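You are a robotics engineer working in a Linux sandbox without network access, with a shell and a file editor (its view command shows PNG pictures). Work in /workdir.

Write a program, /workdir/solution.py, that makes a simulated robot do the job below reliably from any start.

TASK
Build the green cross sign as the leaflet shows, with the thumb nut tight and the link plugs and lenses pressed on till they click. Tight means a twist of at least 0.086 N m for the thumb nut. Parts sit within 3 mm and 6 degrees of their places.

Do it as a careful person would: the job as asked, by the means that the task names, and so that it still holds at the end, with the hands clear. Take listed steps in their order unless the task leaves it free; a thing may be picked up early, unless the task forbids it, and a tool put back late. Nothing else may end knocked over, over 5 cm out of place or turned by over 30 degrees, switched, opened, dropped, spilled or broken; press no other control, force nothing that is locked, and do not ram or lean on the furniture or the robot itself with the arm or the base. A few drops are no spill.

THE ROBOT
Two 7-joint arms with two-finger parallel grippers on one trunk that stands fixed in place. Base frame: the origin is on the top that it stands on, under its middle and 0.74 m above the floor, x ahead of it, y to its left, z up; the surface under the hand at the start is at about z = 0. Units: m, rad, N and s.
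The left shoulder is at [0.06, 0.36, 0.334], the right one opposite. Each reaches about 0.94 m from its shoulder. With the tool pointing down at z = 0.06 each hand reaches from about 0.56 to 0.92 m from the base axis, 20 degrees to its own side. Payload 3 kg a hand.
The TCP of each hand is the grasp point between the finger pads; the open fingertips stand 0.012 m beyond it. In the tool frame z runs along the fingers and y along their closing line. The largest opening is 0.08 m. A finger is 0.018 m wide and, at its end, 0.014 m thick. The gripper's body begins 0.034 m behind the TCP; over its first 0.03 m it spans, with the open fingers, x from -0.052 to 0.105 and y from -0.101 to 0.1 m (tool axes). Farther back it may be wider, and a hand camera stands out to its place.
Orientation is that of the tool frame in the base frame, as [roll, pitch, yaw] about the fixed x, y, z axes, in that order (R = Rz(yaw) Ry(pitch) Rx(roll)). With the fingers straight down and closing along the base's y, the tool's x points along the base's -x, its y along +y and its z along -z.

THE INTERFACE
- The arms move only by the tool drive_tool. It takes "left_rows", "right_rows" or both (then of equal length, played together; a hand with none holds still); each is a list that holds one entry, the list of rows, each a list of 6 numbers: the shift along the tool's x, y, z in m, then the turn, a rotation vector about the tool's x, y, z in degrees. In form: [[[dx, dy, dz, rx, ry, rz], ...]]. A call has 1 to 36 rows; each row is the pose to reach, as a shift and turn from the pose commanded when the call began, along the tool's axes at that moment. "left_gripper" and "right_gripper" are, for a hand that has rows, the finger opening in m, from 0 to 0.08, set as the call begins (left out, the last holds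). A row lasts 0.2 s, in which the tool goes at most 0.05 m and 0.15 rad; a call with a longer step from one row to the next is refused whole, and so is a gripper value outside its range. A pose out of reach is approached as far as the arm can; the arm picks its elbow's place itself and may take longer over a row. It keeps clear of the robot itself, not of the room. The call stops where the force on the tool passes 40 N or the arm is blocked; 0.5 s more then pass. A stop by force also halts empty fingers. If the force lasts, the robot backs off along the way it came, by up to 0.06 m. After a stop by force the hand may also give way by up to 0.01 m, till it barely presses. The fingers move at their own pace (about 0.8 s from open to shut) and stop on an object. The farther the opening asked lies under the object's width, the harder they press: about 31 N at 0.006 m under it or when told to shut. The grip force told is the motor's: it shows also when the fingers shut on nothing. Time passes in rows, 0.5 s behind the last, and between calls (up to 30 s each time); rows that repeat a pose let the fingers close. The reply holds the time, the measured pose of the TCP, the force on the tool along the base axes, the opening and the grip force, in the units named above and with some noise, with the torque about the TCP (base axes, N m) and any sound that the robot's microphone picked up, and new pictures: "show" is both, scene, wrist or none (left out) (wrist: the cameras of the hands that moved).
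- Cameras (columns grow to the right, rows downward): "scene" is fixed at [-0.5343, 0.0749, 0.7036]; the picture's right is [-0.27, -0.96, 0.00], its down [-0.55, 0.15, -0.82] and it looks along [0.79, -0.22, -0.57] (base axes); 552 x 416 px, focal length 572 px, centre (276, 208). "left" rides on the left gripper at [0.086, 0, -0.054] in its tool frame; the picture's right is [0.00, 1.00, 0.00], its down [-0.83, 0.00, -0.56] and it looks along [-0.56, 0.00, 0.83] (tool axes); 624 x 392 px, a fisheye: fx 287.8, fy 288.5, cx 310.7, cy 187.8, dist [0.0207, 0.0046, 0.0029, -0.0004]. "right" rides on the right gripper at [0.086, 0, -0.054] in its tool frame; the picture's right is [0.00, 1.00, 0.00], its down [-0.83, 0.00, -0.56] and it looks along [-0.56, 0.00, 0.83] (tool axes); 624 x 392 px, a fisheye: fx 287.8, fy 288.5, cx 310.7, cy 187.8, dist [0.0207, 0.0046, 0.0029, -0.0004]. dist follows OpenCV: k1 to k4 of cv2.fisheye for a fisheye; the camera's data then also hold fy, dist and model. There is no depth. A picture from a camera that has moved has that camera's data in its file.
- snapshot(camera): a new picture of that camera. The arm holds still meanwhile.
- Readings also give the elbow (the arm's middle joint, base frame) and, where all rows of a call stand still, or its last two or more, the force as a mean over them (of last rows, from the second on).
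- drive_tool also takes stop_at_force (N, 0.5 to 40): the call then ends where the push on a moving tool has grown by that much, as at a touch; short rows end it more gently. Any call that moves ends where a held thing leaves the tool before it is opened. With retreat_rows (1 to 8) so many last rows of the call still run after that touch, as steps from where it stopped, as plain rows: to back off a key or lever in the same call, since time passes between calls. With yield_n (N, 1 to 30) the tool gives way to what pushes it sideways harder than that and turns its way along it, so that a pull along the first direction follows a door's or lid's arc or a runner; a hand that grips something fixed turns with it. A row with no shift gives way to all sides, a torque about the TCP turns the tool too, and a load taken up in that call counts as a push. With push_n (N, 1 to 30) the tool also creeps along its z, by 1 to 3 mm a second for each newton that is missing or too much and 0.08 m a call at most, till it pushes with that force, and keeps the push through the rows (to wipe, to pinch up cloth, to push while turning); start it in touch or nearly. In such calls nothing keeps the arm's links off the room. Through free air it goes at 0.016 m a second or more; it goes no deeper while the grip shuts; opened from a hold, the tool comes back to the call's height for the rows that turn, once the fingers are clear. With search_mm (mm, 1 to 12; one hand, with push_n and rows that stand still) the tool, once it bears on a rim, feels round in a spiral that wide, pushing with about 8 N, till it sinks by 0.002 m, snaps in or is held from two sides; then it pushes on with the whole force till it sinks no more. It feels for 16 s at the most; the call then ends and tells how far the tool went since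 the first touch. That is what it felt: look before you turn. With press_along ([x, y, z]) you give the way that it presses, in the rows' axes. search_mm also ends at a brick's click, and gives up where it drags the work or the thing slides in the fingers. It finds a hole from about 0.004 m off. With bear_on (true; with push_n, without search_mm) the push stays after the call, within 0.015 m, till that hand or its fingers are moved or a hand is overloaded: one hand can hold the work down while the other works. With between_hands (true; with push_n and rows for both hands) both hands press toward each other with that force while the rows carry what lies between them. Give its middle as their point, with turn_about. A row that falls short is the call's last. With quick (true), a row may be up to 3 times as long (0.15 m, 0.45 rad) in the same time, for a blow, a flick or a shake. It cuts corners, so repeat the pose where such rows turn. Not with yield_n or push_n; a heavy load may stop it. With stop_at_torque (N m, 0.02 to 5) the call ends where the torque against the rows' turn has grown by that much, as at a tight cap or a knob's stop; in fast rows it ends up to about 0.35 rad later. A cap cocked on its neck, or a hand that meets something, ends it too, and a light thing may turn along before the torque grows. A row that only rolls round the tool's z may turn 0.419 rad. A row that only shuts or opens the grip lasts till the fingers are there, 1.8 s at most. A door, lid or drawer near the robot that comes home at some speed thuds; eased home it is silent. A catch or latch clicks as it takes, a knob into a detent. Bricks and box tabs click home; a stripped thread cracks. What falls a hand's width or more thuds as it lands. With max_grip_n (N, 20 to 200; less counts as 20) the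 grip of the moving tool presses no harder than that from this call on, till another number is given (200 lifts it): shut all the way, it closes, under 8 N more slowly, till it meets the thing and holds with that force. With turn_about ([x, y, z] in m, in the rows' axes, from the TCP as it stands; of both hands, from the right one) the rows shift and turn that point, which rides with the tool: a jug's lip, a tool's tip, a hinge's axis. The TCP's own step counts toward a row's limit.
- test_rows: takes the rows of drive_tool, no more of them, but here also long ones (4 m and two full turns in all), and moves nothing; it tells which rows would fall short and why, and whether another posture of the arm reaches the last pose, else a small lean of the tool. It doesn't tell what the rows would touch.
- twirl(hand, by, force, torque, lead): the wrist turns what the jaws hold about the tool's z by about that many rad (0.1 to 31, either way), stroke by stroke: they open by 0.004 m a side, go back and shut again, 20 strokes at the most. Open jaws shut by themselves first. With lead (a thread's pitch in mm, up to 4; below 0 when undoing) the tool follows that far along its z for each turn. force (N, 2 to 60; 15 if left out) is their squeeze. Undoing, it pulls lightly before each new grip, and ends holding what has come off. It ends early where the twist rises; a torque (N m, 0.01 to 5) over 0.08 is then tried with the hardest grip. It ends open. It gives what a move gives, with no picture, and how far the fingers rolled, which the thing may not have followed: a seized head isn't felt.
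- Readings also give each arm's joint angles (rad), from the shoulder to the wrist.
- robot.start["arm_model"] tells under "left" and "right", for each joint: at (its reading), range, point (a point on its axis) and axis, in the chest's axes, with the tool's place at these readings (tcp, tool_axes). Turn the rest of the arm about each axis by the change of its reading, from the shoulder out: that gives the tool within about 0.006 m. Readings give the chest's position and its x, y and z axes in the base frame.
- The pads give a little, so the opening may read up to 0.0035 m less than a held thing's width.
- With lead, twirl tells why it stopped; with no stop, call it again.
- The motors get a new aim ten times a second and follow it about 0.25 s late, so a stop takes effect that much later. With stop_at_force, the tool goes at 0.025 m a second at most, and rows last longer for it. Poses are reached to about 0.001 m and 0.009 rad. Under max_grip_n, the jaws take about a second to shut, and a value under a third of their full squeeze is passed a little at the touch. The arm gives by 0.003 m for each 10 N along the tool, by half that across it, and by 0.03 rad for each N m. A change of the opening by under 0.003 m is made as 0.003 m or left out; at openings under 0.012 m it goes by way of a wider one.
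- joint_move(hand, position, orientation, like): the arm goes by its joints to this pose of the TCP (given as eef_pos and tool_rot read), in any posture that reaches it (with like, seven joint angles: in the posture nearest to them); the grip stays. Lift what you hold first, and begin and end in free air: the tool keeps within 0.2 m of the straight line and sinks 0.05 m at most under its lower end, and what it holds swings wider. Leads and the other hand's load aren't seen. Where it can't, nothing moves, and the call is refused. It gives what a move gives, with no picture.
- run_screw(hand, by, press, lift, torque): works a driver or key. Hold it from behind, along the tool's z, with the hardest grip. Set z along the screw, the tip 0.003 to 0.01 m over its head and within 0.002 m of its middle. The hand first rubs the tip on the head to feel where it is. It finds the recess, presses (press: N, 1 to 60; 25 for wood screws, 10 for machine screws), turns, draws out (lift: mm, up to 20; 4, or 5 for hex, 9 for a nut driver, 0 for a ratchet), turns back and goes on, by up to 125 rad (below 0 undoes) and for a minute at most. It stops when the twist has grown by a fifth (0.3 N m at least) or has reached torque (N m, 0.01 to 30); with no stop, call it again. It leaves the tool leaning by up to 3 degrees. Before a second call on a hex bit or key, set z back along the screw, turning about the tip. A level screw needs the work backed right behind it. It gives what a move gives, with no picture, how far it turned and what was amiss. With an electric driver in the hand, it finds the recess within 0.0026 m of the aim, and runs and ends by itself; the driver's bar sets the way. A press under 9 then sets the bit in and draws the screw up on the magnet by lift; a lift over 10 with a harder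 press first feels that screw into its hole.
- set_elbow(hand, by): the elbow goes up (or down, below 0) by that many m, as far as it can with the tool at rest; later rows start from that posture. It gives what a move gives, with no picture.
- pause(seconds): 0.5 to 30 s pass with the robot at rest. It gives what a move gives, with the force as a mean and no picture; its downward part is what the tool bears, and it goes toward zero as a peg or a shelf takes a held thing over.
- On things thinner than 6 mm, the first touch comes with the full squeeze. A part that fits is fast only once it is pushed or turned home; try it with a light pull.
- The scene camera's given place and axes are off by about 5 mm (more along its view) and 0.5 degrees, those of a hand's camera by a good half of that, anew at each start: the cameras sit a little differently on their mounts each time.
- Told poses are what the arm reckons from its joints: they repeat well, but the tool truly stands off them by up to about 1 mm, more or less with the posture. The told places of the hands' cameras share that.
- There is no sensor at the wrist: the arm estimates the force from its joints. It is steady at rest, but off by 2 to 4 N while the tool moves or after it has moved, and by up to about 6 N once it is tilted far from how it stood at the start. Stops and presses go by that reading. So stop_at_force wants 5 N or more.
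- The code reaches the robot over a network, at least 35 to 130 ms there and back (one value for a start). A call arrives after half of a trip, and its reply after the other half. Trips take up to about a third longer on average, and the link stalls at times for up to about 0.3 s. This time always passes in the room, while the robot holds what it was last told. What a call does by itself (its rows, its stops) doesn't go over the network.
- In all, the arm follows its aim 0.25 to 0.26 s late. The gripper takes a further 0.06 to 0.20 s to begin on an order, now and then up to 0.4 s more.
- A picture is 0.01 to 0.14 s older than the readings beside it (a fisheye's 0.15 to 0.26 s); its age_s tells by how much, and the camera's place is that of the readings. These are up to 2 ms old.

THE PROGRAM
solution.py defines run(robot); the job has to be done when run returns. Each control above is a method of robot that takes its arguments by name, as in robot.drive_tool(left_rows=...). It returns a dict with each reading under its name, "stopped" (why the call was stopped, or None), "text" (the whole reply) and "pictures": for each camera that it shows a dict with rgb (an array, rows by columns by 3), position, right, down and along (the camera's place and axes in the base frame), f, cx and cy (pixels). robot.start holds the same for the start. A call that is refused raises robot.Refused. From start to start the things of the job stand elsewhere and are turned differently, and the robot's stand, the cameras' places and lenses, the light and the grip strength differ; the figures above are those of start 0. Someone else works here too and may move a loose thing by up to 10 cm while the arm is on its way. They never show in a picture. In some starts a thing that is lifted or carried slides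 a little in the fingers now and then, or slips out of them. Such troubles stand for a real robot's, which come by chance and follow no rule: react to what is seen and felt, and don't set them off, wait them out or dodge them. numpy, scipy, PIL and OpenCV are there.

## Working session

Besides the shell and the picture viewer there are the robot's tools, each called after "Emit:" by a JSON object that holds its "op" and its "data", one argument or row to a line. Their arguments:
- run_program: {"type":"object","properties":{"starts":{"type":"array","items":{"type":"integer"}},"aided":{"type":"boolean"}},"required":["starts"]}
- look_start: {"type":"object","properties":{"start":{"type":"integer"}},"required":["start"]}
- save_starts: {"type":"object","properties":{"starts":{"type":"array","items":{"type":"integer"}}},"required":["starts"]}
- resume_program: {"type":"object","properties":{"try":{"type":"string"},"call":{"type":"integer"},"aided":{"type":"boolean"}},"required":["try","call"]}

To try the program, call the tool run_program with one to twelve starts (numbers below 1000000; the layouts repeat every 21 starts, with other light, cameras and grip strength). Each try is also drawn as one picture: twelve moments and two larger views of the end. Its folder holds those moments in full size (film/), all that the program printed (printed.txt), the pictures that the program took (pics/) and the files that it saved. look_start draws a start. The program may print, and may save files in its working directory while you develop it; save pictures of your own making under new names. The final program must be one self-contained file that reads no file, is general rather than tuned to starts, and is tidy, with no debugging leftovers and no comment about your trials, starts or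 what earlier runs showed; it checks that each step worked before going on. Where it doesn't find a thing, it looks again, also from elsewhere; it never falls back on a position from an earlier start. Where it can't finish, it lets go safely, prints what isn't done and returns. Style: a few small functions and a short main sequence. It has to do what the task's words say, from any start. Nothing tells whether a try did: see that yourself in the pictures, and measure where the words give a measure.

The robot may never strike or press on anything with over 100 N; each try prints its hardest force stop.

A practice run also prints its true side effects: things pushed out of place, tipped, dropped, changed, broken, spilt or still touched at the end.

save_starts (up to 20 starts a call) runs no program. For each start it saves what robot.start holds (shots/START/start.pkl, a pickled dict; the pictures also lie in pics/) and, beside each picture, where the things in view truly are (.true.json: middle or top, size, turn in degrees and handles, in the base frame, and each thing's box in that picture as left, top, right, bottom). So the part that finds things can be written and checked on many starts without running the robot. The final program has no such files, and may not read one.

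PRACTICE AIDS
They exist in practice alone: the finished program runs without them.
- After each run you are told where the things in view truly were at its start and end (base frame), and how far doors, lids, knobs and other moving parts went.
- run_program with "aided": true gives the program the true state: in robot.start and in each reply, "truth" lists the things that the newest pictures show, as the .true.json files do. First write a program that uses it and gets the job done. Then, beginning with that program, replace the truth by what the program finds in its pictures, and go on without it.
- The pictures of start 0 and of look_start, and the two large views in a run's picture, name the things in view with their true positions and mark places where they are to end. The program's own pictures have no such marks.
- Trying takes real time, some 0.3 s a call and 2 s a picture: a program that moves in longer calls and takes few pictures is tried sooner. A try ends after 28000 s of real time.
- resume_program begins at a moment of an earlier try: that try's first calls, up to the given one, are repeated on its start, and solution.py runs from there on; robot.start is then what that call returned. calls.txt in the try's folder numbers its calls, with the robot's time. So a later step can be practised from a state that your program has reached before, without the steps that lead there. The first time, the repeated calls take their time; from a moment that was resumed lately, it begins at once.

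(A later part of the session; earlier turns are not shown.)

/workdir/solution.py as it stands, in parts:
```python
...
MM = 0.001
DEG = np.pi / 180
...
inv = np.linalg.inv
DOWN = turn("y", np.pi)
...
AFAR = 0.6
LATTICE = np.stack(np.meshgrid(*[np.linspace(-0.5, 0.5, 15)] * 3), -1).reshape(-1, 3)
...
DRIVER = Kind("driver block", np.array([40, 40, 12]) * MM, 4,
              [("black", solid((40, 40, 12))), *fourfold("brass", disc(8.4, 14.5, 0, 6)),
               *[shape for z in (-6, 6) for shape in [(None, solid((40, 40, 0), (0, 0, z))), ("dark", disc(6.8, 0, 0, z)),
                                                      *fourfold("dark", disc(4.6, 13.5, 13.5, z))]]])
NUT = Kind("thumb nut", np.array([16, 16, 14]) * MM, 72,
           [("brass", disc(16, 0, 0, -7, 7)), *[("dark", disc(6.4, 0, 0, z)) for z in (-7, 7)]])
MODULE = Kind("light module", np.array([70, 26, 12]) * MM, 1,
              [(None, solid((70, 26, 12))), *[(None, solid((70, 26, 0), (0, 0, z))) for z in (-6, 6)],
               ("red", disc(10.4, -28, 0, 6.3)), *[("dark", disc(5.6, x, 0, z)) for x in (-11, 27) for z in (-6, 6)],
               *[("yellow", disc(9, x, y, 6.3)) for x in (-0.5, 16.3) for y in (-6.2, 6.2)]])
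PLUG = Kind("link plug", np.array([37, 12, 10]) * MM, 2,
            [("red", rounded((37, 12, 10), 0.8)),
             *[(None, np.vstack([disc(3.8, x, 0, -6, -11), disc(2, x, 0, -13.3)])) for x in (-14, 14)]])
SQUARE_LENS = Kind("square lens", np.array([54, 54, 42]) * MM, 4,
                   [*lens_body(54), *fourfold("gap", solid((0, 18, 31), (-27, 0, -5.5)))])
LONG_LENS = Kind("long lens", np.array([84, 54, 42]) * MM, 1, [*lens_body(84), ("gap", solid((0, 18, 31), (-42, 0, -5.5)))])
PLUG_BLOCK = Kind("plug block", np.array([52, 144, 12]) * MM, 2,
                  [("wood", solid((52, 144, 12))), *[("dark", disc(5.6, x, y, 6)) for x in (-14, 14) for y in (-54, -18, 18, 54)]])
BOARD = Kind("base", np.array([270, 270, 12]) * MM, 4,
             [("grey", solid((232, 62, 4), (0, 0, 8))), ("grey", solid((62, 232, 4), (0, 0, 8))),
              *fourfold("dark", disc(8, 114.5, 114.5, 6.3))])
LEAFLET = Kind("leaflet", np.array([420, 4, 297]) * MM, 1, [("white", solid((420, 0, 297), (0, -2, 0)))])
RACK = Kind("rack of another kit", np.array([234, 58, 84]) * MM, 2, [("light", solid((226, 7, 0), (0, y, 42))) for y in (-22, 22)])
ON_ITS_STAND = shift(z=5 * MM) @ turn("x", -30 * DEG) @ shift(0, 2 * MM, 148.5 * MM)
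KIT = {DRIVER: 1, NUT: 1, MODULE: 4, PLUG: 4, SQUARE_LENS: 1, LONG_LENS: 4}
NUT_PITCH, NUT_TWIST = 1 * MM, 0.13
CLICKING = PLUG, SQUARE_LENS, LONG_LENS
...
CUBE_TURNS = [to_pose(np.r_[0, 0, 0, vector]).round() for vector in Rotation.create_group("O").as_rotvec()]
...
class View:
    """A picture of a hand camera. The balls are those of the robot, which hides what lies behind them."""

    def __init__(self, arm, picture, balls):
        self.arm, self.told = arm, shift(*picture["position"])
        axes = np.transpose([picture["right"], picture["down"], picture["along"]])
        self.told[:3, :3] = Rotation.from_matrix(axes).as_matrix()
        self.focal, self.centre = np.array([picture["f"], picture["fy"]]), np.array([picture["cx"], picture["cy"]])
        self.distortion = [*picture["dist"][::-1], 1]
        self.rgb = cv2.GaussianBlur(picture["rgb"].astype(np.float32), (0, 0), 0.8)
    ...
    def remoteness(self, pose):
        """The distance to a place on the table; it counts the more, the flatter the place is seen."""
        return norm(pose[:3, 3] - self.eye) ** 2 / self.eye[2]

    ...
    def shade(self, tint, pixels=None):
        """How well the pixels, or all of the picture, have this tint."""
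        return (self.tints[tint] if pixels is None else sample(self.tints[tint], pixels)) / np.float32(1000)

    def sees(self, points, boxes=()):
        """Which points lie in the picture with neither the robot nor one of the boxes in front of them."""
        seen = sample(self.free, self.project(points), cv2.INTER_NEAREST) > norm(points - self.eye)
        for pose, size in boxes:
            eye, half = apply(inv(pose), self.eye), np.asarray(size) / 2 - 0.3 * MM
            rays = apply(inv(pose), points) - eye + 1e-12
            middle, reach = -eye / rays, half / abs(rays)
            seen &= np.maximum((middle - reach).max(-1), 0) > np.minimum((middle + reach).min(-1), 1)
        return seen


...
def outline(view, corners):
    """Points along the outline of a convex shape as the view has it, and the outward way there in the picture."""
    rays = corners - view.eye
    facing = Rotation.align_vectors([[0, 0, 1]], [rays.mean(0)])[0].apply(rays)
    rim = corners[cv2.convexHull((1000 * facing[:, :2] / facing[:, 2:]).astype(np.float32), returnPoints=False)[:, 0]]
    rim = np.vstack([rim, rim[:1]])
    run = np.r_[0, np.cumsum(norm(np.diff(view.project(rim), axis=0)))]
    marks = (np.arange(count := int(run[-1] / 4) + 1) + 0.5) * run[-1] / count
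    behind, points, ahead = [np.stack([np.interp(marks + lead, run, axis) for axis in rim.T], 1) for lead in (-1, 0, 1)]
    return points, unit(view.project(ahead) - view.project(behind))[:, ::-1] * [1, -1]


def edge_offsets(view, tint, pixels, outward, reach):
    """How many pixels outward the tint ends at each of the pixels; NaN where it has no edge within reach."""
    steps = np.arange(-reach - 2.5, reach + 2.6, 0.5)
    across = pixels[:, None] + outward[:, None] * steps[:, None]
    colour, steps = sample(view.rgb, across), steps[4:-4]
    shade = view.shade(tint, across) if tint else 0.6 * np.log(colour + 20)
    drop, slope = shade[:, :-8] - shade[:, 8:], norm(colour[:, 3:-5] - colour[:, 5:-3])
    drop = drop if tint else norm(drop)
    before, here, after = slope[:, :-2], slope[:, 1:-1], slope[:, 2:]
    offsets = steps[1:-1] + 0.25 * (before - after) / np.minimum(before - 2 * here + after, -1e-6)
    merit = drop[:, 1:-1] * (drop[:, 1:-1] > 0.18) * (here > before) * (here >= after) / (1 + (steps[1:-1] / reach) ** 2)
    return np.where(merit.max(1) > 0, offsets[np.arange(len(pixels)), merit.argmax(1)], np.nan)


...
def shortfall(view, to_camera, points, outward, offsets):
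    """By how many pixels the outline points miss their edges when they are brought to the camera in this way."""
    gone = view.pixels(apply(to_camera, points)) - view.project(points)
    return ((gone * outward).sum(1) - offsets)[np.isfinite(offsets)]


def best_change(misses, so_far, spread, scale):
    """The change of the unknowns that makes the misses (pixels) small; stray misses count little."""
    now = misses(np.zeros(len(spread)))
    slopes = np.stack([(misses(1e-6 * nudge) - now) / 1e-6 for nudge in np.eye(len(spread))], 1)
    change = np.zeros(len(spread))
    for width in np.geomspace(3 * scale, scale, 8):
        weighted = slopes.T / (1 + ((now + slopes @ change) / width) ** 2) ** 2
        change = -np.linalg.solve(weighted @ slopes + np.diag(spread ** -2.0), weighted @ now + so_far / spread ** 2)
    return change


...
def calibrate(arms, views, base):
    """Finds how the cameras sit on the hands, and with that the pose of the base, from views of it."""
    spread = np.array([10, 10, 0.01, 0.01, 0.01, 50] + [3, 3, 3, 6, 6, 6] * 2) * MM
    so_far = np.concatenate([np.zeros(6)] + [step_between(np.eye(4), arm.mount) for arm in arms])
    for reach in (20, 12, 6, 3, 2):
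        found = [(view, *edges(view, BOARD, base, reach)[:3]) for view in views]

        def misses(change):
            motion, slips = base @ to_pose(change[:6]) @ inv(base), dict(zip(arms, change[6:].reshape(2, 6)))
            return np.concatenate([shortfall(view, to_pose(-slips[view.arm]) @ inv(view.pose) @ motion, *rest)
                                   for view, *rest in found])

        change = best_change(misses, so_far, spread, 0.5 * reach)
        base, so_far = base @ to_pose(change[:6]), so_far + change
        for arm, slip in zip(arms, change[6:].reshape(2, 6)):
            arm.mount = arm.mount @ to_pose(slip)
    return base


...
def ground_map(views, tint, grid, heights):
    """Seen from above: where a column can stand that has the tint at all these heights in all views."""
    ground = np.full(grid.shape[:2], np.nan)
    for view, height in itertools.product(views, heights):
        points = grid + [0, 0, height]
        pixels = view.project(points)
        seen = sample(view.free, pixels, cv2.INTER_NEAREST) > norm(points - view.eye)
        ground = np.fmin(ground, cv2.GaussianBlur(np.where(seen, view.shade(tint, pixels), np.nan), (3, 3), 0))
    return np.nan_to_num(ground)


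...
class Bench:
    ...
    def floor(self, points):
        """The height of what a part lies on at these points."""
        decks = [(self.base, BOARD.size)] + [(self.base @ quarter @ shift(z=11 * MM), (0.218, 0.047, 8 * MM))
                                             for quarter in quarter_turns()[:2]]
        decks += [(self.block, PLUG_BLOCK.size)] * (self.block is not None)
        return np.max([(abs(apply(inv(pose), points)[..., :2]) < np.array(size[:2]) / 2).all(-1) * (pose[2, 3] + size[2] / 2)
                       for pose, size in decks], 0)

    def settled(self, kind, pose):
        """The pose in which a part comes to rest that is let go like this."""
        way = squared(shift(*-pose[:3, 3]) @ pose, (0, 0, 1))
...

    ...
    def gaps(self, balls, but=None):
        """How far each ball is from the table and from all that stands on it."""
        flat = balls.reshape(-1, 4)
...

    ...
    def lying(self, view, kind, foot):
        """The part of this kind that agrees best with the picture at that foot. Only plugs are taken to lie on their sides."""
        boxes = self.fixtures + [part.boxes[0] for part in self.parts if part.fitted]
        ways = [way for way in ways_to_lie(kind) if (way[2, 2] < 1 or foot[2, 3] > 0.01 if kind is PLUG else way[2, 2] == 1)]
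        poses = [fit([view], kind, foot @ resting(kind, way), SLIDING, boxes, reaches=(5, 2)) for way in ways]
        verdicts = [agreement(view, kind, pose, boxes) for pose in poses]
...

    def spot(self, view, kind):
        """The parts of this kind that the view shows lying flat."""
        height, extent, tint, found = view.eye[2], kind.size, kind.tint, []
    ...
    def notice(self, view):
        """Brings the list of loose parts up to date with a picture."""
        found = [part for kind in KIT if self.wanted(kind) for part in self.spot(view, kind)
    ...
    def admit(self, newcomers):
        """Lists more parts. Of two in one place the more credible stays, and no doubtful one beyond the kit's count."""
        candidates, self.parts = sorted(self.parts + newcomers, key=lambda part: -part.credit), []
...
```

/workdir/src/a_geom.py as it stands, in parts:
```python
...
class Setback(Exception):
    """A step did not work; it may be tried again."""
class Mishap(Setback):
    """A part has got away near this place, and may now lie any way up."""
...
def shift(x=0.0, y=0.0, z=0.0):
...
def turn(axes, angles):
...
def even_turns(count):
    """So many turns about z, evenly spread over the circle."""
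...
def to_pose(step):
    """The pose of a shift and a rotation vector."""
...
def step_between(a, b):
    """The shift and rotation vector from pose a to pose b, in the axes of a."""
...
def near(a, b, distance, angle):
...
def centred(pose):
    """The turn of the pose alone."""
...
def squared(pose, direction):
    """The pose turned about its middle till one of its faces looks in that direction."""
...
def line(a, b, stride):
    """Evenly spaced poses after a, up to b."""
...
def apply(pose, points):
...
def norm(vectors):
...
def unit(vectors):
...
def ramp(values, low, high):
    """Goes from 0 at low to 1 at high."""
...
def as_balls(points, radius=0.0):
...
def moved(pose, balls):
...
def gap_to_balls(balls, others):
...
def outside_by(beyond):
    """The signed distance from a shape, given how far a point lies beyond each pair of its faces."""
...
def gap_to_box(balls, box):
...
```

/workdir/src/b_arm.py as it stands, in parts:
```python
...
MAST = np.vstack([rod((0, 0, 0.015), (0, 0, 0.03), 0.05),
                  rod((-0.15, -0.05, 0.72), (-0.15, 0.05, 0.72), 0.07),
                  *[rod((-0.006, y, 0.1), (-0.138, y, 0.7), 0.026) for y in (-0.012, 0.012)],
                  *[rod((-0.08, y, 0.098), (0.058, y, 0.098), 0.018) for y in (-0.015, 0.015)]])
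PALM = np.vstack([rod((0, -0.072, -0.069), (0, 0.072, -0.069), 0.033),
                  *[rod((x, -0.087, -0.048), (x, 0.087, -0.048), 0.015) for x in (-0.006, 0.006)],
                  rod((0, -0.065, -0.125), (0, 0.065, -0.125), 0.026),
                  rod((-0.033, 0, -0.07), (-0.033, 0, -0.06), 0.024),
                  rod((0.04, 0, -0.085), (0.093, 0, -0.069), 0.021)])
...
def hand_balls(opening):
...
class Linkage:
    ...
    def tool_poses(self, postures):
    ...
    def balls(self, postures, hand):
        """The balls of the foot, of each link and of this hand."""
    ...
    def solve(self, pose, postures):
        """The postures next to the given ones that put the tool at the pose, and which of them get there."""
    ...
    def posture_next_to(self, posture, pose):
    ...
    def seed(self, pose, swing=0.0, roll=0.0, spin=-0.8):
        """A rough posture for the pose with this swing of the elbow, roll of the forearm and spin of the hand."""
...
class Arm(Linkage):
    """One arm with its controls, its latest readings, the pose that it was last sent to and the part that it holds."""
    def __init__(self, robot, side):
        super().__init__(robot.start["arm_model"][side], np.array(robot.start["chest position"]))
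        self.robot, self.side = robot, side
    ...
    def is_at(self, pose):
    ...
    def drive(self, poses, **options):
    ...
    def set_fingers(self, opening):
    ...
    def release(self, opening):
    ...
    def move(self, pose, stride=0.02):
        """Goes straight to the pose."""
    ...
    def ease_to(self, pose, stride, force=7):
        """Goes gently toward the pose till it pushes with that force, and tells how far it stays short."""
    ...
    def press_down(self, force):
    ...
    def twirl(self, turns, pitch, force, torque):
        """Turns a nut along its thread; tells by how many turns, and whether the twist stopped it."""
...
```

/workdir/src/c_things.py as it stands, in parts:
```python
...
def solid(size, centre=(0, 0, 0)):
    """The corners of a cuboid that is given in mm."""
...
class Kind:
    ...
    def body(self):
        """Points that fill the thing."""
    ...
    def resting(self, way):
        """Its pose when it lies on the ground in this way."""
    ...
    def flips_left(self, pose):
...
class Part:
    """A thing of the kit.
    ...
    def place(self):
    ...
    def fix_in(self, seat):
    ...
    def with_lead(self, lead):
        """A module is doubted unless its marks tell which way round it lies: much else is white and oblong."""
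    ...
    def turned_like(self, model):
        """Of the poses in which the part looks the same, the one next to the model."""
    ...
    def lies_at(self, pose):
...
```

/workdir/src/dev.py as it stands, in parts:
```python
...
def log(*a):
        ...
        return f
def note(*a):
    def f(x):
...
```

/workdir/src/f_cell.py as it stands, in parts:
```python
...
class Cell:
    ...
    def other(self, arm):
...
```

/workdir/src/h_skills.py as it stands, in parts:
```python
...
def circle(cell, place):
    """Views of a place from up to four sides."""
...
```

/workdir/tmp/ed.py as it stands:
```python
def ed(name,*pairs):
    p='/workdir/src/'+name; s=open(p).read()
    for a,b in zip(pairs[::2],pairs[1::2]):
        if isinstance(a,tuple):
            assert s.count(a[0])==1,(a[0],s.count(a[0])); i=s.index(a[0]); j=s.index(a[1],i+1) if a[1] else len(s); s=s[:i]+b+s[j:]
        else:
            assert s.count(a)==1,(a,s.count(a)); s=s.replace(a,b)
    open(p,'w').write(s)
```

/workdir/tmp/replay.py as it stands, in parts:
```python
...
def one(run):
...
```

```bash
cd /workdir && cat > src/d_vision.py <<'EOF'


# ---------------------------------------------------------------- seeing

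Edges = namedtuple("Edges", "points outward offsets share")
Agreement = namedtuple("Agreement", "match votes share")


def tints(rgb):
    """For each colour that matters, how well each pixel has it. The table top serves to balance the colours."""
    r, g, b = np.moveaxis(np.log(rgb + 4), 2, 0)
    cast, warmth = 2 * g - r - b, r - b
    for _ in range(2):
        cast -= np.median(cast[(abs(cast) < 0.12) & (g > 3)])
    table = (abs(cast) < 0.06) & (abs(warmth - 0.56) < 0.22) & (g < 4.8)
    table_warmth = float(np.median(np.append(warmth[table], 0.5)))
    pale_red = ramp(np.minimum(-cast, r - g), 0.06, 0.22) * ramp(g, 3.6, 4.2)
    hues = {"green": ramp(np.minimum(g - r, g - b), 0.1, 0.35),
            "yellow": g - b,
            "red": np.maximum(ramp(r - g, 0.45, 0.9), pale_red),
            "grey": ramp(abs(warmth), table_warmth - 0.1, table_warmth - 0.33),
            "wood": ramp(cast + ramp(g, 5.1, 6.5), 0.05, 0.13) * (r > g - 0.1)}
    return {**hues,
            "any": np.clip(sum(hues.values()), 0, 1),
            "dark": -g,
            "light": ramp(g - cv2.GaussianBlur(g, (0, 0), 6), -0.2, 0.4),
            "white": hues["grey"] * ramp(g, 4.2, 4.9),
            "black": hues["grey"] * ramp(g, 4.7, 4.2),
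            "brass": ramp(g - b, 0.3, 0.75) * (r > g - 0.1),
            "gap": 1 - hues["green"] * ramp(g, 2.4, 3.4)}


def sample(image, pixels, how=cv2.INTER_LINEAR):
    places = pixels.reshape(len(pixels), -1, 2).astype(np.float32)
    return cv2.remap(image, places, None, how).reshape(pixels.shape[:-1] + image.shape[2:])


class View:
    """A picture of a hand camera. The balls are those of the robot, which hides what lies behind them."""

    def __init__(self, arm, picture, balls):
        self.arm, self.told = arm, shift(*picture["position"])
        axes = np.transpose([picture["right"], picture["down"], picture["along"]])
        self.told[:3, :3] = Rotation.from_matrix(axes).as_matrix()
        self.focal, self.centre = np.array([picture["f"], picture["fy"]]), np.array([picture["cx"], picture["cy"]])
        self.distortion = [*picture["dist"][::-1], 1]
        self.rgb = cv2.GaussianBlur(picture["rgb"].astype(np.float32), (0, 0), 0.8)
        self.tints = {name: np.int16(1000 * shade) for name, shade in tints(self.rgb).items()}
        self.sight = self.sight_past(balls)

    @property
    def pose(self):
        return self.told @ self.arm.mount

    @property
    def eye(self):
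        return self.pose[:3, 3]

    def sight_past(self, balls):
        """How far each pixel sees; those at the rim of the picture see nothing."""
        sight = np.zeros(self.rgb.shape[:2], np.float32)
        sight[3:-3, 3:-3] = 9
        sight *= norm(np.indices(sight.shape).T[..., ::-1] - self.centre).T < 1.07 * self.focal[0]
        distances = norm(balls[:, :3] - self.eye)
        for i in np.argsort(-distances):
            middle, radius = self.project(balls[i:i + 1, :3])[0], balls[i, 3]
            if self.about_in_view(middle) and distances[i] > 1.5 * radius:
                extent = self.focal[0] * np.arcsin(radius / distances[i]) + 4
                cv2.circle(sight, middle.round().astype(int).tolist(), int(extent), distances[i] - radius, -1)
        return sight

    def about_in_view(self, pixels):
        return norm(pixels - self.centre) < 1.3 * self.focal[0]

    def remoteness(self, pose):
        """The distance to a place on the table; it counts the more, the flatter the place is seen."""
        return norm(pose[:3, 3] - self.eye) ** 2 / self.eye[2]

    def pixels(self, rays):
        aside = np.hypot(rays[..., 0], rays[..., 1]) + 1e-12
        angle = np.arctan2(aside, rays[..., 2])
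        stretch = angle * np.polyval(self.distortion, angle ** 2) / aside
        return self.centre + self.focal * rays[..., :2] * stretch[..., None]

    def project(self, points):
        return self.pixels(apply(inv(self.pose), points))

    def shade(self, tint, pixels=None):
        """How well the pixels, or all of the picture, have this tint."""
        return (self.tints[tint] if pixels is None else sample(self.tints[tint], pixels)) / np.float32(1000)

    def sees(self, points, boxes=()):
        """Which points lie in the picture with neither the robot nor one of the boxes in front of them."""
        seen = sample(self.sight, self.project(points), cv2.INTER_NEAREST) > norm(points - self.eye)
        for pose, size in boxes:
            eye, half = apply(inv(pose), self.eye), np.asarray(size) / 2 - 0.3 * MM
            rays = apply(inv(pose), points) - eye + 1e-12
            middle, reach = -eye / rays, half / abs(rays)
            seen &= np.maximum((middle - reach).max(-1), 0) > np.minimum((middle + reach).min(-1), 1)
        return seen


def outline(view, corners):
    """Points along the outline of a convex shape as the view has it, and the outward way there in the picture."""
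    rays = corners - view.eye
    facing = Rotation.align_vectors([[0, 0, 1]], [rays.mean(0)])[0].apply(rays)
    hull = cv2.convexHull((1000 * facing[:, :2] / facing[:, 2:]).astype(np.float32), returnPoints=False)[:, 0]
    rim = corners[[*hull, hull[0]]]
    run = np.r_[0, np.cumsum(norm(np.diff(view.project(rim), axis=0)))]
    count = int(run[-1] / 4) + 1
    marks = (np.arange(count) + 0.5) * run[-1] / count
    behind, points, ahead = [np.stack([np.interp(marks + lead, run, axis) for axis in rim.T], 1) for lead in (-1, 0, 1)]
    return points, unit(view.project(ahead) - view.project(behind))[:, ::-1] * [1, -1]


def edge_offsets(view, tint, pixels, outward, reach):
    """How many pixels outward the tint ends at each of the pixels; NaN where it has no edge within reach."""
    steps = np.arange(-reach - 2.5, reach + 2.6, 0.5)
    across = pixels[:, None] + outward[:, None] * steps[:, None]
    colour, steps = sample(view.rgb, across), steps[5:-5]
    shade = view.shade(tint, across) if tint else 0.6 * np.log(colour + 20)
    drop, slope = shade[:, 1:-9] - shade[:, 9:-1], norm(colour[:, 3:-5] - colour[:, 5:-3])
    drop = drop if tint else norm(drop)
    before, here, after = slope[:, :-2], slope[:, 1:-1], slope[:, 2:]
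    offsets = steps + 0.25 * (before - after) / np.minimum(before - 2 * here + after, -1e-6)
    merit = drop * (drop > 0.18) * (here > before) * (here >= after) / (1 + (steps / reach) ** 2)
    return np.where(merit.max(1) > 0, offsets[np.arange(len(pixels)), merit.argmax(1)], np.nan)


def edges(view, kind, pose, reach, boxes=()):
    """The outline points of a thing that are in sight, how far off the edges lie, and the share of it in sight."""
    found, shares = [], []
    open_to_view = kind in (SQUARE_LENS, LONG_LENS) and pose[2, 2] < 0.5
    mouth = pose @ shift(z=-0.022), kind.size - [0.004, 0.004, 0.041]
    for tint, corners in kind.shapes:
        points, outward = outline(view, apply(pose, corners))
        pixels = view.project(points)
        seen = view.sees(points, [*boxes, (pose, kind.size)] if found else boxes)
        if open_to_view:
            seen |= view.sees(points, boxes) & ~view.sees(points, [mouth])
        seen &= min(cv2.minAreaRect(pixels.astype(np.float32))[1]) > 2
        shares.append(seen.mean())
        found.append(np.c_[points, outward, edge_offsets(view, tint, pixels, outward, reach)][seen])
    found = np.vstack(found)
    return Edges(found[:, :3], found[:, 3:5], found[:, 5], shares[0])


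def agreement(view, kind, pose, boxes=()):
    """The share of a thing's outlines that the picture bears out, the votes for it, and the share of it in sight."""
    found = edges(view, kind, pose, 2, boxes)
    hits, count = (abs(found.offsets) < 1.2).sum(), len(found.offsets)
    return Agreement(hits / (count + 1), hits - 0.3 * count, found.share)


def shortfall(view, to_camera, found):
    """By how many pixels the outline points miss their edges when they are brought to the camera in this way."""
    gone = view.pixels(apply(to_camera, found.points)) - view.project(found.points)
    return ((gone * found.outward).sum(1) - found.offsets)[np.isfinite(found.offsets)]


def best_change(misses, so_far, spread, scale):
    """The change of the unknowns that makes the misses (pixels) small; stray misses count little."""
    now = misses(np.zeros(len(spread)))
    slopes = np.stack([(misses(1e-6 * nudge) - now) / 1e-6 for nudge in np.eye(len(spread))], 1)
    change = np.zeros(len(spread))
    for width in np.geomspace(3 * scale, scale, 8):
        weighted = slopes.T / (1 + ((now + slopes @ change) / width) ** 2) ** 2
        change = -np.linalg.solve(weighted @ slopes + np.diag(spread ** -2.0), weighted @ now + so_far / spread ** 2)
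    return change


def fit(views, kind, pose, spread, boxes=(), axes=SAME[:3, :3], reaches=(8, 4, 2)):
    """Moves the pose till the thing's outlines lie on edges. The spread (mm, degrees) is its freedom in those axes."""
    spread, so_far, frame = np.array(spread) * [MM, MM, MM, DEG, DEG, DEG], np.zeros(6), pose.copy()
    frame[:3, :3] = axes

    def misses(change):
        motion = frame @ to_pose(change) @ inv(frame)
        return np.concatenate([shortfall(view, inv(view.pose) @ motion, found[view]) for view in views])

    for reach in reaches:
        found = {view: edges(view, kind, pose, reach, boxes) for view in views}
        step = best_change(misses, so_far, spread, 0.3 * reach)
        pose, so_far = frame @ to_pose(step) @ inv(frame) @ pose, so_far + step
    return pose


def calibrate(arms, views, base):
    """Finds how the cameras sit on the hands, and with that the pose of the base, from views of it."""
    spread = np.array([10, 10, 0.01, 0.01, 0.01, 50] + [3, 3, 3, 6, 6, 6] * 2) * MM
    so_far = np.concatenate([np.zeros(6)] + [step_between(SAME, arm.mount) for arm in arms])

    def misses(change):
        motion, slips = base @ to_pose(change[:6]) @ inv(base), dict(zip(arms, change[6:].reshape(2, 6)))
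        return np.concatenate([shortfall(view, to_pose(-slips[view.arm]) @ inv(view.pose) @ motion, found[view])
                               for view in views])

    for reach in 20, 12, 6, 3, 2:
        found = {view: edges(view, BOARD, base, reach) for view in views}
        step = best_change(misses, so_far, spread, 0.5 * reach)
        base, so_far = base @ to_pose(step[:6]), so_far + step
        for arm, slip in zip(arms, step[6:].reshape(2, 6)):
            arm.mount = arm.mount @ to_pose(slip)
    return base


def ground_grid(centre, half, pitch):
    steps = np.arange(-round(half / pitch), round(half / pitch) + 1) * pitch
    return np.stack(np.meshgrid(centre[0] + steps, centre[1] + steps, [0.0], indexing="ij"), -1)[:, :, 0]


def ground_map(views, tint, grid, heights):
    """Seen from above: where a column can stand that has the tint at all these heights in all views."""
    ground = np.full(grid.shape[:2], np.nan)
    for view, height in product(views, heights):
        points = grid + [0, 0, height]
        pixels = view.project(points)
        seen = sample(view.sight, pixels, cv2.INTER_NEAREST) > norm(points - view.eye)
        ground = np.fmin(ground, cv2.GaussianBlur(np.where(seen, view.shade(tint, pixels), np.nan), (3, 3), 0))
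    return np.nan_to_num(ground)


def stencil(inside, around, yaw, pitch):
    """A filter that answers where a map is full in the inside rectangles (x, y, length, width) and empty around."""
    half = norm(np.array(around[2:])) / 2 + norm(np.array(around[:2]))
    points = apply(turn("z", -yaw), ground_grid((0, 0), half, pitch))[..., :2]
    *inner, outer = [ramp((abs(points - rectangle[:2]) - np.array(rectangle[2:]) / 2).max(-1), pitch / 2, -pitch / 2)
                     for rectangle in (*inside, around)]
    inner = np.max(inner, 0)
    return inner / inner.sum() - (outer - inner) / (outer - inner).sum()


def footprints(grid, ground, inside, around, degrees, least):
    """The poses on the ground at which such a stencil answers best, with their scores."""
    best, yaws = np.zeros((2, *ground.shape))
    for yaw in degrees * DEG:
        scores = cv2.filter2D(ground, -1, stencil(inside, around, yaw, grid[1, 0, 0] - grid[0, 0, 0]))
        best, yaws = np.maximum(scores, best), np.where(scores > best, yaw, yaws)
    found = []
    while best.max() > least and len(found) < 8:
        peak = np.unravel_index(best.argmax(), best.shape)
        found.append((shift(*grid[peak]) @ turn("z", yaws[peak]), best[peak]))
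        best[norm(grid - grid[peak]) < 0.6 * max(inside[0][2:])] = 0
    return found
EOF
cat > src/e_bench.py <<'EOF'


# ---------------------------------------------------------------- what stands where

STANDING, SLIDING = (10, 10, 0.01, 0.01, 0.01, 3), (8, 8, 0.01, 0.01, 0.01, 15)
TUMBLING, SEATING = (8, 8, 8, 10, 10, 15), (0.5, 0.5, 2, 0.5, 0.5, 1)
TABLE = ground_grid((0.42, -0.22), 0.54, 3 * MM)
UNSURVEYED = shift(0.8, 0, 0.14), (1, 2, 0.28)
Guess = namedtuple("Guess", "merit match spread pose")


def find_fixture(views, kind, known, lift, feet):
    """The pose over one of the feet at which the views show this thing, or else the pose that is known."""
    poses = [fit(views, kind, foot @ lift, STANDING) for foot, _ in feet]
    votes = [sum(agreement(view, kind, fit([view], kind, pose, STANDING)).votes for view in views) for pose in poses]
    return poses[np.argmax(votes)] if max(votes, default=0) > 50 else known


def likeliest(guesses, count=None):
    return sorted(guesses, key=lambda guess: -guess.merit)[:count]


class Bench:
    """All that is known of the things on the table: the parts of the kit, and the fixtures that stand round them."""

    def __init__(self):
        self.base = self.leaflet = self.block = self.rack = None
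        self.fixtures, self.parts = [UNSURVEYED], []

    def boxes(self, but=None):
        return self.fixtures + [box for part in self.parts if part is not but for box in part.boxes]

    def loose(self, kind):
        return [part for part in self.parts if part.kind is kind and not part.fitted]

    def wanted(self, kind):
        """How many parts of this kind are still to be fitted."""
        return KIT[kind] - sum(part.kind is kind and part.fitted for part in self.parts)

    def lacks(self, kind):
        return len(self.loose(kind)) < self.wanted(kind)

    def free_seats(self, newcomer):
        kind = newcomer.kind
        radius, height = np.array(kind.seat) * MM
        seats = [self.base @ quarter @ shift(radius, 0, height) for quarter in QUARTERS[:KIT[kind]]]
        taken = [part.place for part in self.parts if part.fitted and part.kind is kind]
        taken += [point for part in self.loose(kind) if part is not newcomer for point in apply(part.pose, kind.body)]
        return [seat for seat in seats if all(gap_to_box(as_balls(taken), (seat, kind.size)) > 0)]

    def gaps(self, balls, but=None):
        """How far each ball is from the table and from all that stands on it."""
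        flat = balls.reshape(-1, 4)
        low, high = (flat[:, :3] - flat[:, 3:]).min(0), (flat[:, :3] + flat[:, 3:]).max(0)
        close = [(pose, size) for pose, size in self.boxes(but)
                 if norm(pose[:3, 3].clip(low, high) - pose[:3, 3]) < 0.8 * max(size) + 0.03]
        gaps = [flat[:, 2] - flat[:, 3]] + [gap_to_box(flat, box) for box in close]
        return np.min(gaps, 0).reshape(balls.shape[:-1])

    def floor(self, points):
        """The height of what a part lies on at these points."""
        decks = [(self.base, BOARD.size)]
        decks += [(self.base @ quarter @ shift(z=11 * MM), (0.218, 0.047, 8 * MM)) for quarter in QUARTERS[:2]]
        if self.block is not None:
            decks.append((self.block, PLUG_BLOCK.size))
        heights = 0
        for pose, size in decks:
            over = (abs(apply(inv(pose), points)[..., :2]) < np.array(size[:2]) / 2).all(-1)
            heights = np.maximum(heights, over * (pose[2, 3] + size[2] / 2))
        return heights.reshape(points.shape[:-1])

    def settled(self, kind, pose):
        """The pose in which a part comes to rest that is let go like this."""
        return shift(*pose[:2, 3], self.floor(pose[:3, 3])) @ kind.resting(squared(centred(pose), (0, 0, 1)))

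    def find_fixtures(self, views):
        """Finds the fixtures, and tells whether the base and the leaflet are among them."""
        if self.base is None:
            cross = [(0, 0, 0.232, 0.062), (0, 0, 0.062, 0.232)]
            grey = ground_map(views, "grey", TABLE, [0.016])
            feet = footprints(TABLE, grey, cross, (0, 0, 0.27, 0.27), np.arange(0, 90, 3), 0.35)
            self.base = find_fixture(views, BOARD, None, BOARD.resting(SAME), feet)
        anything = ground_map(views, "any", TABLE, [0.01])
        feet = footprints(TABLE, anything, [(0, 0.04, 0.42, 0.08)], (0, 0.0325, 0.46, 0.095), np.arange(-150, -9, 3), 0.4)
        self.leaflet = find_fixture(views, LEAFLET, self.leaflet, ON_ITS_STAND, feet)
        feet = footprints(TABLE, anything, [(0, 0, 0.052, 0.144)], (0, 0, 0.072, 0.164), np.arange(0, 180, 5), 0.3)
        self.block = find_fixture(views, PLUG_BLOCK, None, PLUG_BLOCK.resting(SAME), feet)
        rims = [(0, y, 0.226, 0.009) for y in (-0.022, 0.022)]
        light = np.mean([ground_map([view], "light", TABLE, RACK.size[2:]) for view in views if view.eye[2] > 0.3], 0)
        feet = footprints(TABLE, light, rims, (0, 0, 0.25, 0.08), np.arange(-180, 0, 1.5), 0.04)
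        self.rack = find_fixture(views, RACK, self.rack, RACK.resting(SAME), feet)
        if self.base is None or self.leaflet is None:
            return False
        self.fixtures = list(self.fixture_boxes())
        return True

    def fixture_boxes(self):
        """The board, the leaflet and its prop, the stud, the four arms of the base, the plug block and the rack."""
        yield self.base, BOARD.size
        yield self.leaflet, LEAFLET.size
        yield self.leaflet @ inv(ON_ITS_STAND) @ shift(0, 0.17, 0.13), (0.42, 0.05, 0.26)
        yield self.base @ shift(z=0.022), (0.006, 0.006, 0.032)
        for quarter in QUARTERS:
            yield self.base @ quarter @ shift(0.065, 0, 0.004), (0.13, 0.062, 0.012)
            yield self.base @ quarter @ shift(0.055, 0, 0.009), (0.11, 0.047, 0.012)
            yield self.base @ quarter @ shift(0.0785, 0, 0.015), (0.043, 0.005, 0.018)
        if self.block is not None:
            yield self.block, PLUG_BLOCK.size
        if self.rack is not None:
            yield self.rack @ shift(0, 0.025), RACK.size + [0, 0.05, 0.004]
            yield self.rack @ shift(0, 0, -0.025), (0.172, 0.096, 0.032)
            yield self.rack @ shift(0, 0.1, -0.025), (0.34, 0.2, 0.032)

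    def lying(self, view, kind, foot):
        """The part of this kind that agrees best with the picture at that foot.

        Parts are laid out upright, but for plugs, whose pins need holes to stand in.
        """
        boxes = self.fixtures + [part.box for part in self.parts if part.fitted]
        if kind is PLUG:
            ways = [way for way in kind.ways_to_lie if way[2, 2] < 1 or foot[2, 3] > 0.01]
        else:
            ways = [way for way in kind.ways_to_lie if way[2, 2] == 1]
        poses = [fit([view], kind, foot @ kind.resting(way), SLIDING, boxes, reaches=(5, 2)) for way in ways]
        verdicts = [agreement(view, kind, pose, boxes) for pose in poses]
        votes = [verdict.votes + 2 * way[2, 2] + sum(old.lead for old in self.loose(kind) if old.lies_at(pose))
                 for verdict, way, pose in zip(verdicts, ways, poses)]
        best = np.argmax(votes)
        match = verdicts[best].match * min(1, verdicts[best].share / 0.7)
        return Part(kind, poses[best], match, view.remoteness(foot)).with_lead(np.ptp(sorted(votes)[-2:]))

    def spot(self, view, kind):
        """The parts of this kind that the view shows lying flat."""
        height, size = view.eye[2], kind.size
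        grid = ground_grid(view.eye + 0.8 * height * view.pose[:3, 2], 0.06 + height, max(1.8 * MM, min(size[:2]) / 14))
        grid[..., 2] = self.floor(grid)
        top = ground_map([view], kind.top_tint, grid, [size[2]])
        bottom = ground_map([view], kind.tint, grid, [0.2 * size[2]]) + (0.4 if kind is MODULE else 0.0)
        ground = ndimage.grey_closing(np.minimum(top, bottom), 1 if kind.tint == "green" else 5)
        yaws = np.arange(0, 90 if size[0] == size[1] else 180, 6)
        for foot, score in footprints(grid, ground, [(0, 0, *size[:2])], (0, 0, *size[:2] + 0.012), yaws, 0.25):
            if view.sees(foot[None, :3, 3] + [0, 0, size[2]], self.fixtures)[0]:
                part = self.lying(view, kind, foot)
                part.match = np.sqrt(part.match * score)
                if part.match > (0.6 if self.floor(part.place) > 0 else 0.44):
                    yield part

    def notice(self, view):
        """Brings the list of loose parts up to date with a picture."""
        found = [part for kind in KIT if self.wanted(kind) for part in self.spot(view, kind)]
        for old in [part for part in self.parts if not part.fitted]:
            alike = [new for new in found if new.kind is old.kind and norm(new.place - old.place) < 8 * MM]
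            new = alike[0] if alike and not old.tumbled else None
            if new and new.lies_at(old.pose) and new.seen_from * old.match > 1.2 * old.seen_from * new.match:
                new.match, old.lead = 0, new.lead
            elif new or not self.wanted(old.kind):
                old.match = 0
            elif view.remoteness(old.pose) < min(1.2 * old.seen_from, AFAR):
                self.review(view, old)
        self.admit(found)

    def review(self, view, part):
        """Corrects a part that was not spotted in this view, or refutes it, if the view has enough of its place."""
        pose = fit([view], part.kind, part.pose, SLIDING, self.boxes(part), reaches=(10, 5, 2))
        match, _, share = agreement(view, part.kind, pose, self.boxes(part))
        if share > 0.7:
            part.pose, part.match = pose, min(part.match, match) if match > 0.35 else 0

    def admit(self, newcomers):
        """Lists more parts. Of two in one place the more credible stays, and no doubtful one beyond the kit's count."""
        candidates, self.parts = sorted(self.parts + newcomers, key=lambda part: -part.credit), []
        for part in candidates:
            core = as_balls(part.place, 0.3 * min(part.kind.size))
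            has_room = all(gap_to_box(core, other.box) > 0 for other in self.parts)
            surplus = sum(other.kind is part.kind for other in self.parts) >= KIT[part.kind]
            if part.credit > 1 or (has_room and part.match > (0.6 if surplus else 0)):
                self.parts.append(part)

    def unexplained(self, view, kind):
        """The picture as 1 where it has this kind's tint, -1 where not, and 0 where a known thing accounts for it."""
        alike = [part.box for part in self.parts if part.kind.tint == kind.tint or kind.tint not in ("green", "red")]
        tall = [(pose, size) for pose, size in self.fixtures if size[2] > 0.03]
        room = np.ones_like(view.sight)
        for pose, size in alike + tall:
            pixels = view.project(apply(pose, LATTICE[::7] * (np.array(size) + 3 * MM)))
            pixels = pixels[view.about_in_view(pixels)]
            if len(pixels):
                cv2.fillConvexPoly(room, cv2.convexHull(pixels.astype(np.int32)), 0)
        return np.minimum(2 * view.shade(kind.top_tint) - 1, room)

    def blobs(self, views, kind, centre, half):
        """The points over that square at which the views show the tint of this kind and no known thing, with scores."""
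        pitch = max(3 * MM, min(kind.size) / 8)
        grid = ground_grid(centre, half, pitch)
        grid[..., 2] = self.floor(grid) + min(kind.size) / 2
        grid = grid[:, :, None] + np.outer(np.arange(0, 0.05, 2 * pitch), [0, 0, 1])
        total, count = 0, 1
        for view in views:
            seen = view.sees(grid)
            total, count = total + seen * sample(self.unexplained(view, kind), view.project(grid)), count + seen
        core, around = [ndimage.gaussian_filter(np.maximum(total / count, 0), (width / pitch, width / pitch, 0.5))
                        for width in (kind.size[1] / 3, kind.size[0] / 2)]
        scores = (core - around) * (1 - 4 * grid[..., 2])
        return grid[scores > 0.03], scores[scores > 0.03]

    def traces(self, views, kind, centre, half):
        """The places within that square where a part of this kind may have got to, the plainest first."""
        points, scores = self.blobs(views, kind, centre, half)
        if len(points):
            scores *= self.gaps(as_balls(points)) > 0
        places = []
        while scores.any() and len(places) < 3:
            places.append(points[scores.argmax()])
            scores[norm((points - places[-1])[:, :2]) < 0.02 + kind.size[0] / 2] = 0
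        return places


class Inquiry:
    """Finds out from close views how a part of this kind lies about that place: flat, leaning or in a seat."""

    def __init__(self, bench, views, kind, place):
        self.bench, self.views, self.kind, self.place = bench, views, kind, place
        self.boxes = [box for box in bench.boxes() if gap_to_box(as_balls(place, 0.1), box) < 0]
        self.plain = replace(kind, shapes=kind.shapes[:3 if kind is MODULE else 1])
        self.foot = shift(*place[:2], bench.floor(place))

    def guess(self, looks, start, spread, reaches):
        """Fits these looks from a start. A guess counts less if it hovers, sinks into something or has to lean."""
        pose = fit(self.views, looks, start, spread, self.boxes, reaches=reaches)
        match, votes, share = np.transpose([agreement(view, looks, pose, self.boxes) for view in self.views])
        gap = 0 if spread is SEATING else self.bench.gaps(as_balls(apply(pose, self.kind.body[::7]))).min()
        merit = votes.sum() * (1 if spread is TUMBLING else 1.15) / (1 + min(1, (gap / 0.008) ** 2))
        return Guess(merit, match @ share / (share.sum() + 0.1) * ramp(gap, -0.012, -0.006), spread, pose)

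    def flat_guesses(self):
        leeway = 0.4 * np.ptp(self.kind.size[:2])
        ways = SAME, turn("x", np.pi / 2), turn("y", np.pi / 2)
        starts = [self.foot @ yaw @ self.kind.resting(way) @ shift(along)
                  for way, yaw, along in product(ways, even_turns(16)[:8], {0, leeway, -leeway})]
        return likeliest([self.guess(self.plain, start, SLIDING, (20, 12, 6, 3)) for start in starts], 6)

    def seated_guesses(self):
        seats = self.bench.free_seats(Part(self.kind, self.foot))
        return [Guess(0, 0, SEATING, seat) for seat in seats if norm(seat[:3, 3] - self.place) < 0.08]

    def leaning_guesses(self, others):
        starts = [shift(z=lift) @ guess.pose for guess in others for lift in (0.002, 0.012, 0.03)]
        starts += [to_pose(np.r_[self.place, vector]) for vector in Rotation.random(30, 0).as_rotvec()]
        rough = likeliest([self.guess(self.plain, start, TUMBLING, (24, 16, 10, 6, 3)) for start in starts], 4)
        starts = [guess.pose @ shift(along * self.kind.size[0]) for guess in rough for along in (0, -0.12, 0.12)]
        return likeliest([self.guess(self.plain, start, TUMBLING, (14, 10, 6, 3)) for start in starts], 2)

    def part(self):
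        """The guesses so far go by the plain outline; the marks on the part now tell which way round it lies."""
        flat, seated = self.flat_guesses(), self.seated_guesses()
        guesses = likeliest([self.guess(self.kind, guess.pose @ way, guess.spread, (5, 3, 2))
                             for guess in flat[:2] + self.leaning_guesses(flat + seated) + seated
                             for way in self.kind.ways_to_lie])
        merit, match, _, pose = guesses[0]
        if self.kind is NUT:
            twins = [pose @ end @ twin for end in (DOWN, SAME) for twin in even_turns(NUT.symmetry)]
            pose = max(twins, key=lambda twin: twin[2, 0] + twin[2, 2])
        part = Part(self.kind, pose, match if merit > 0 else 0, tumbled=True)
        return part.with_lead(merit - max([0] + [guess.merit for guess in guesses if not part.lies_at(guess.pose)]))
EOF
```

```text
(no output)
```

```bash
cd /workdir && cat > tmp/e.py <<'EOF'
from ed import ed
ed('d_vision.py',
('''    frame[:3, :3] = axes

    def misses''','        step = best_change(misses, so_far, spread, 0.3'),
'''    frame[:3, :3] = axes
    for reach in reaches:
        found = {view: edges(view, kind, pose, reach, boxes) for view in views}

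        def misses(change):
            motion = frame @ to_pose(change) @ inv(frame)
            return np.concatenate([shortfall(view, inv(view.pose) @ motion, found[view]) for view in views])

''',
('''for arm in arms])

    def misses''','        step = best_change(misses, so_far, spread, 0.5'),
'''for arm in arms])
    for reach in 20, 12, 6, 3, 2:
        found = {view: edges(view, BOARD, base, reach) for view in views}

        def misses(change):
            motion, slips = base @ to_pose(change[:6]) @ inv(base), dict(zip(arms, change[6:].reshape(2, 6)))
            return np.concatenate([shortfall(view, to_pose(-slips[view.arm]) @ inv(view.pose) @ motion, found[view])
                                   for view in views])

''')
EOF
(cd tmp && python3 e.py)
cat > src/f_cell.py <<'EOF'


# ---------------------------------------------------------------- moving without touching anything

PARKING = {"left": shift(0.45, 0.37, 0.58) @ DOWN, "right": shift(0.36, -0.63, 0.55) @ turn("z", -0.7) @ DOWN}
FENCE_BEHIND, FENCE_LEFT = -0.125, 0.535


def shortest_path(lengths):
    """The nodes from node 0 to node 1 of a graph, or none."""
    before, path = dijkstra(lengths, indices=0, return_predecessors=True)[1], [1]
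    while path[0] > 0:
        path.insert(0, before[path[0]])
    return path if path[0] == 0 else []


class Cell:
    """Both arms, all that is known of the things round them, and the tool poses at which steps have failed."""

    def __init__(self, robot):
        self.robot, self.bench = robot, Bench()
        self.arms = self.left, self.right = Arm(robot, "left"), Arm(robot, "right")
        self.trunk = np.vstack([MAST + [0, 0, 0, 3 * MM], *[arm.shapes[0] for arm in self.arms]])
        self.rests = {arm: arm.posture_next_to(arm.seed(PARKING[arm.side]), PARKING[arm.side]) for arm in self.arms}
        self.failures, self.dice = [], np.random.default_rng(0)

    def other(self, arm):
        return self.right if arm is self.left else self.left

    def failures_at(self, arm, tool):
        return sum(other is arm and near(tool, failed, 0.012, 12 * DEG) for other, failed in self.failures)

    def gap_to_drums(self, balls):
        """The robot keeps its hands and arms out of a drum round each of its feet."""
        radii = np.min([norm(balls[..., :2] - arm.points[0, :2]) for arm in self.arms], 0)
        return outside_by(np.stack([radii - 0.1055, abs(balls[..., 2] - 0.112) - 0.08], -1)) - balls[..., 3]

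    def unknown_height(self):
        """How high things may stand that are not known: parts that were moved, or lost ones that stand on end."""
        known = [part.kind for part in self.bench.parts + [arm.part for arm in self.arms if arm.part]]
        return 0.05 if all(known.count(kind) >= count for kind, count in KIT.items()) else 0.125

    def hiding_balls(self, arm):
        """The parts of the robot that may be in the way of this arm's camera."""
        own, other = [one.balls(one.posture, hand_balls(one.width)) for one in (arm, self.other(arm))]
        return np.vstack([MAST, moved(arm.pose, hand_balls(arm.width)), *[link[0] for link in own[:4] + other]])

    def slack(self, arm, postures, hand, other_posture=None, hand_margin=None):
        """For each posture and each sort of obstacle, how much more room the arm has than it needs.

        The other arm stays as it is unless a posture is given; the hand may touch things unless a margin is.
        """
        links, other = arm.balls(postures, hand), self.other(arm)
        others = other.balls(other.posture, other.hand) if other_posture is None else other.balls(other_posture, PALM)
        shoulder, limb, wrist, hand, lower, moving = [np.concatenate(links[first:last], 1) for first, last in
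                                                      ((1, 3), (3, 7), (5, 7), (7, 8), (5, 8), (3, 8))]
        standing = np.vstack([self.trunk, *[link[0] for link in others]])
        apart = norm(lower[:, :, None, :3] - shoulder[:, None, :, :3]) - lower[:, :, None, 3] - shoulder[:, None, :, 3]
        bend_left = 2.8 + 0.1 * (postures[:, 4:5] + 1.7) ** 2 - postures[:, 3:4]
        gaps = [gap_to_balls(hand, standing) - 2 * MM,
                gap_to_balls(limb, standing) - 9 * MM,
                gap_to_balls(wrist, np.concatenate(others[1:3], 1)[0]) - 26 * MM,
                self.gap_to_drums(hand),
                self.gap_to_drums(limb) - 5 * MM,
                self.bench.gaps(limb) - 15 * MM,
                apart.min(2) - 5 * MM,
                0.4 * bend_left,
                moving[..., 0] - moving[..., 3] - FENCE_BEHIND,
                FENCE_LEFT - moving[..., 1] - moving[..., 3]]
        if hand_margin is not None:
            gaps += [self.bench.gaps(hand) - hand_margin,
                     0.3 * (moving[..., 2] - moving[..., 3] - self.unknown_height())]
        return np.transpose([gap.min(1) for gap in gaps])

    def posture_for(self, arm, poses, hand, other_posture=None, hand_margin=None):
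        """The best posture at the first of the poses from which the arm can follow them all, or None, and its cost."""
        best, least = None, np.inf
        if not 0.19 < norm((poses[-1] @ shift(z=-0.207))[:3, 3] - arm.points[0]) < 0.8:
            return best, least
        courses, strains = arm.courses(poses)
        if arm.part:
            strains += 0.3 * norm((courses - arm.posture)[..., 2:5])
        costs, distinct = strains.max(1), np.unique((courses[:, 0] / 0.4).round(), axis=0, return_index=True)[1]
        for i in sorted(distinct, key=lambda i: costs[i])[:8]:
            if costs[i] < least - 0.3:
                slack = self.slack(arm, courses[i], hand, other_posture, hand_margin).min()
                cost = costs[i] + max(0, 1.5 - slack / 0.01)
                if slack > 0 and cost < least:
                    best, least = courses[i, 0], cost
        return best, least

    def waypoints(self, arm, ends, count):
        """Postures above, round and between the two ends, and on the way to the arm's rest."""
        dice = self.dice
        shares = dice.dirichlet([0.4, 0.4], count)
        shares[::6] = shares[::6].round()
        poses = arm.tool_poses(shares @ ends + dice.normal(0, 0.3, (count, 7)) * dice.random((count, 1)) ** 3)
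        offsets = dice.uniform((-1, -1, 0), (1, 1, 1.4), (count, 3)) ** [1, 1, 2] * dice.uniform(0.01, 0.2, (count, 1))
        poses[:, :3, 3] = shares @ arm.tool_poses(ends)[:, :3, 3] + offsets
        postures = arm.solve(poses, shares @ ends + dice.normal(0, 0.25, (count, 7)))[0]
        blends = dice.dirichlet([1, 1, 0.4], count // 2)[:, :, None]
        blends = blends[:, 0] * postures[::2] + blends[:, 1] * postures[1::2] + blends[:, 2] * self.rests[arm]
        return np.vstack([postures, blends]).clip(*(arm.limits + [0.12, -0.12]).T)

    def route(self, arm, goal, count, caution):
        """The postures by way of which the arm gets to the goal through free air, or none.

        Next to an end that has less room than it should, the way may be as tight as that end. A load is carried
        low. Caution favours short legs between roomy postures.
        """
        ends, hand = np.array([arm.posture, goal]), arm.hand
        at_ends = self.slack(arm, ends, hand, hand_margin=0.025) - 3 * MM

        def room(postures):
            needed = (at_ends + 0.015 * cdist(postures, ends)[..., None]).min(1).clip(None, 3 * MM)
            return (self.slack(arm, postures, hand, hand_margin=0.025) - needed).min(1)

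        nodes = np.vstack([ends, self.waypoints(arm, ends, count)])
        rooms = np.concatenate([room(batch) for batch in np.array_split(nodes, 8)])
        nodes, rooms = nodes[rooms > 0], rooms[rooms > 0].clip(0, 0.05)
        heights = arm.tool_poses(nodes)[:, 2:3, 3] if arm.part else 0
        spans, checked = cdist(nodes, nodes), set()
        lengths = spans + 0.5 + 15 * heights + caution * spans ** 2 / (0.01 + rooms + rooms[:, None])
        while len(checked) < count:
            path = shortest_path(lengths)
            legs = set(zip(path, path[1:])) - checked
            if not legs:
                return [nodes[i] for i in path]
            checked |= legs
            for a, b in legs:
                between = np.linspace(nodes[a], nodes[b], int(norm(nodes[a] - nodes[b]) / 0.05) + 3)
                if room(between[1::5]).min() < 0 or room(between).min() < 0:
                    lengths[a, b] = lengths[b, a] = 0
        return []

    def travel(self, arm, pose, posture=None):
        """Takes the hand to the pose through free air."""
        if posture is None:
            posture = self.posture_for(arm, [pose], arm.hand, hand_margin=0.02)[0]
        if posture is None:
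            raise Setback(f"the {arm.side} hand does not reach {pose[:3, 3].round(2)}")
        for _ in range(5):
            stops = (self.route(arm, posture, 120, caution=0.005) or self.route(arm, posture, 300, caution=0.05)
                     or self.route(arm, posture, 900, caution=0.5))
            if not stops:
                break
            if all(map(arm.swing, stops, stops[1:])) or arm.is_at(pose):
                return
        raise Setback(f"the {arm.side} arm finds no free way to {pose[:3, 3].round(2)}")

    def parked(self, arm):
        return near(arm.aim, PARKING[arm.side], 0.02, 0.02)

    def park(self, arm):
        if not self.parked(arm):
            self.travel(arm, PARKING[arm.side], self.rests[arm])

    def make_way_for(self, arm):
        self.park(self.other(arm))
EOF
cat > src/g_plan.py <<'EOF'


# ---------------------------------------------------------------- choosing how a part gets to its seat

Manner = namedtuple("Manner", "cost tilt roll skew end sweep spare above")
Handover = namedtuple("Handover", "giving taking cost")
MEETING_PLACES = (0.355, -0.06, 0.11), (0.3, -0.05, 0.18)


@dataclass
class Way:
    """The way of an arm to a tool pose: by its joints to the first pose of the path, then along the path.

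    The lenience is by how much it may fall short of the usual gaps.
    """
    arm: Arm
    path: list
    posture: np.ndarray
    opening: float
    cost: float
    part: Part = None
    lenience: float = 0.0


def cheapest(options, good_enough=1.0):
    """The cheapest of the options that exist. The search is the sooner content, the more of them it has seen."""
    best = None
    for count, option in enumerate(filter(None, options)):
        best = option if best is None or option.cost < best.cost else best
        if best.cost < good_enough + 0.5 * count:
            break
    return best


def followed_by(way, onward, extra):
    """The way with the cost of the next step added, or None if there is no next step."""
    return replace(way, cost=way.cost + onward.cost / 2 + extra) if onward else None


def pinched(kind, grip):
    """The grip once the fingers have pushed the part to their middle, and its width between them."""
    body = apply(grip, kind.body)
    between = body[(abs(body[:, 0]) < 0.0095) & (body[:, 2] < 0.013), 1]
    low, high = (between.min(), between.max()) if len(between) else (0, 0)
    return shift(y=-(low + high) / 2) @ grip, high - low


def manners(tilts, rolls=(0,), skews=(0,), ends=(0,), sweeps=(0,)):
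    """Manners to grasp, the plainest first.

    The hand leans about its closing line (tilt) or across it (roll) or is skewed, all in degrees; it goes a share
    of the way to an end of the part; or it stands aside, so that one finger sweeps the part in. Where room is short,
    the fingers open with less to spare, or stay higher above the ground.
    """
    roomy, narrow, shallow = (14, 1.5, 0), (5, 1.5, 1), (5, 5, 2.5)
    found = []
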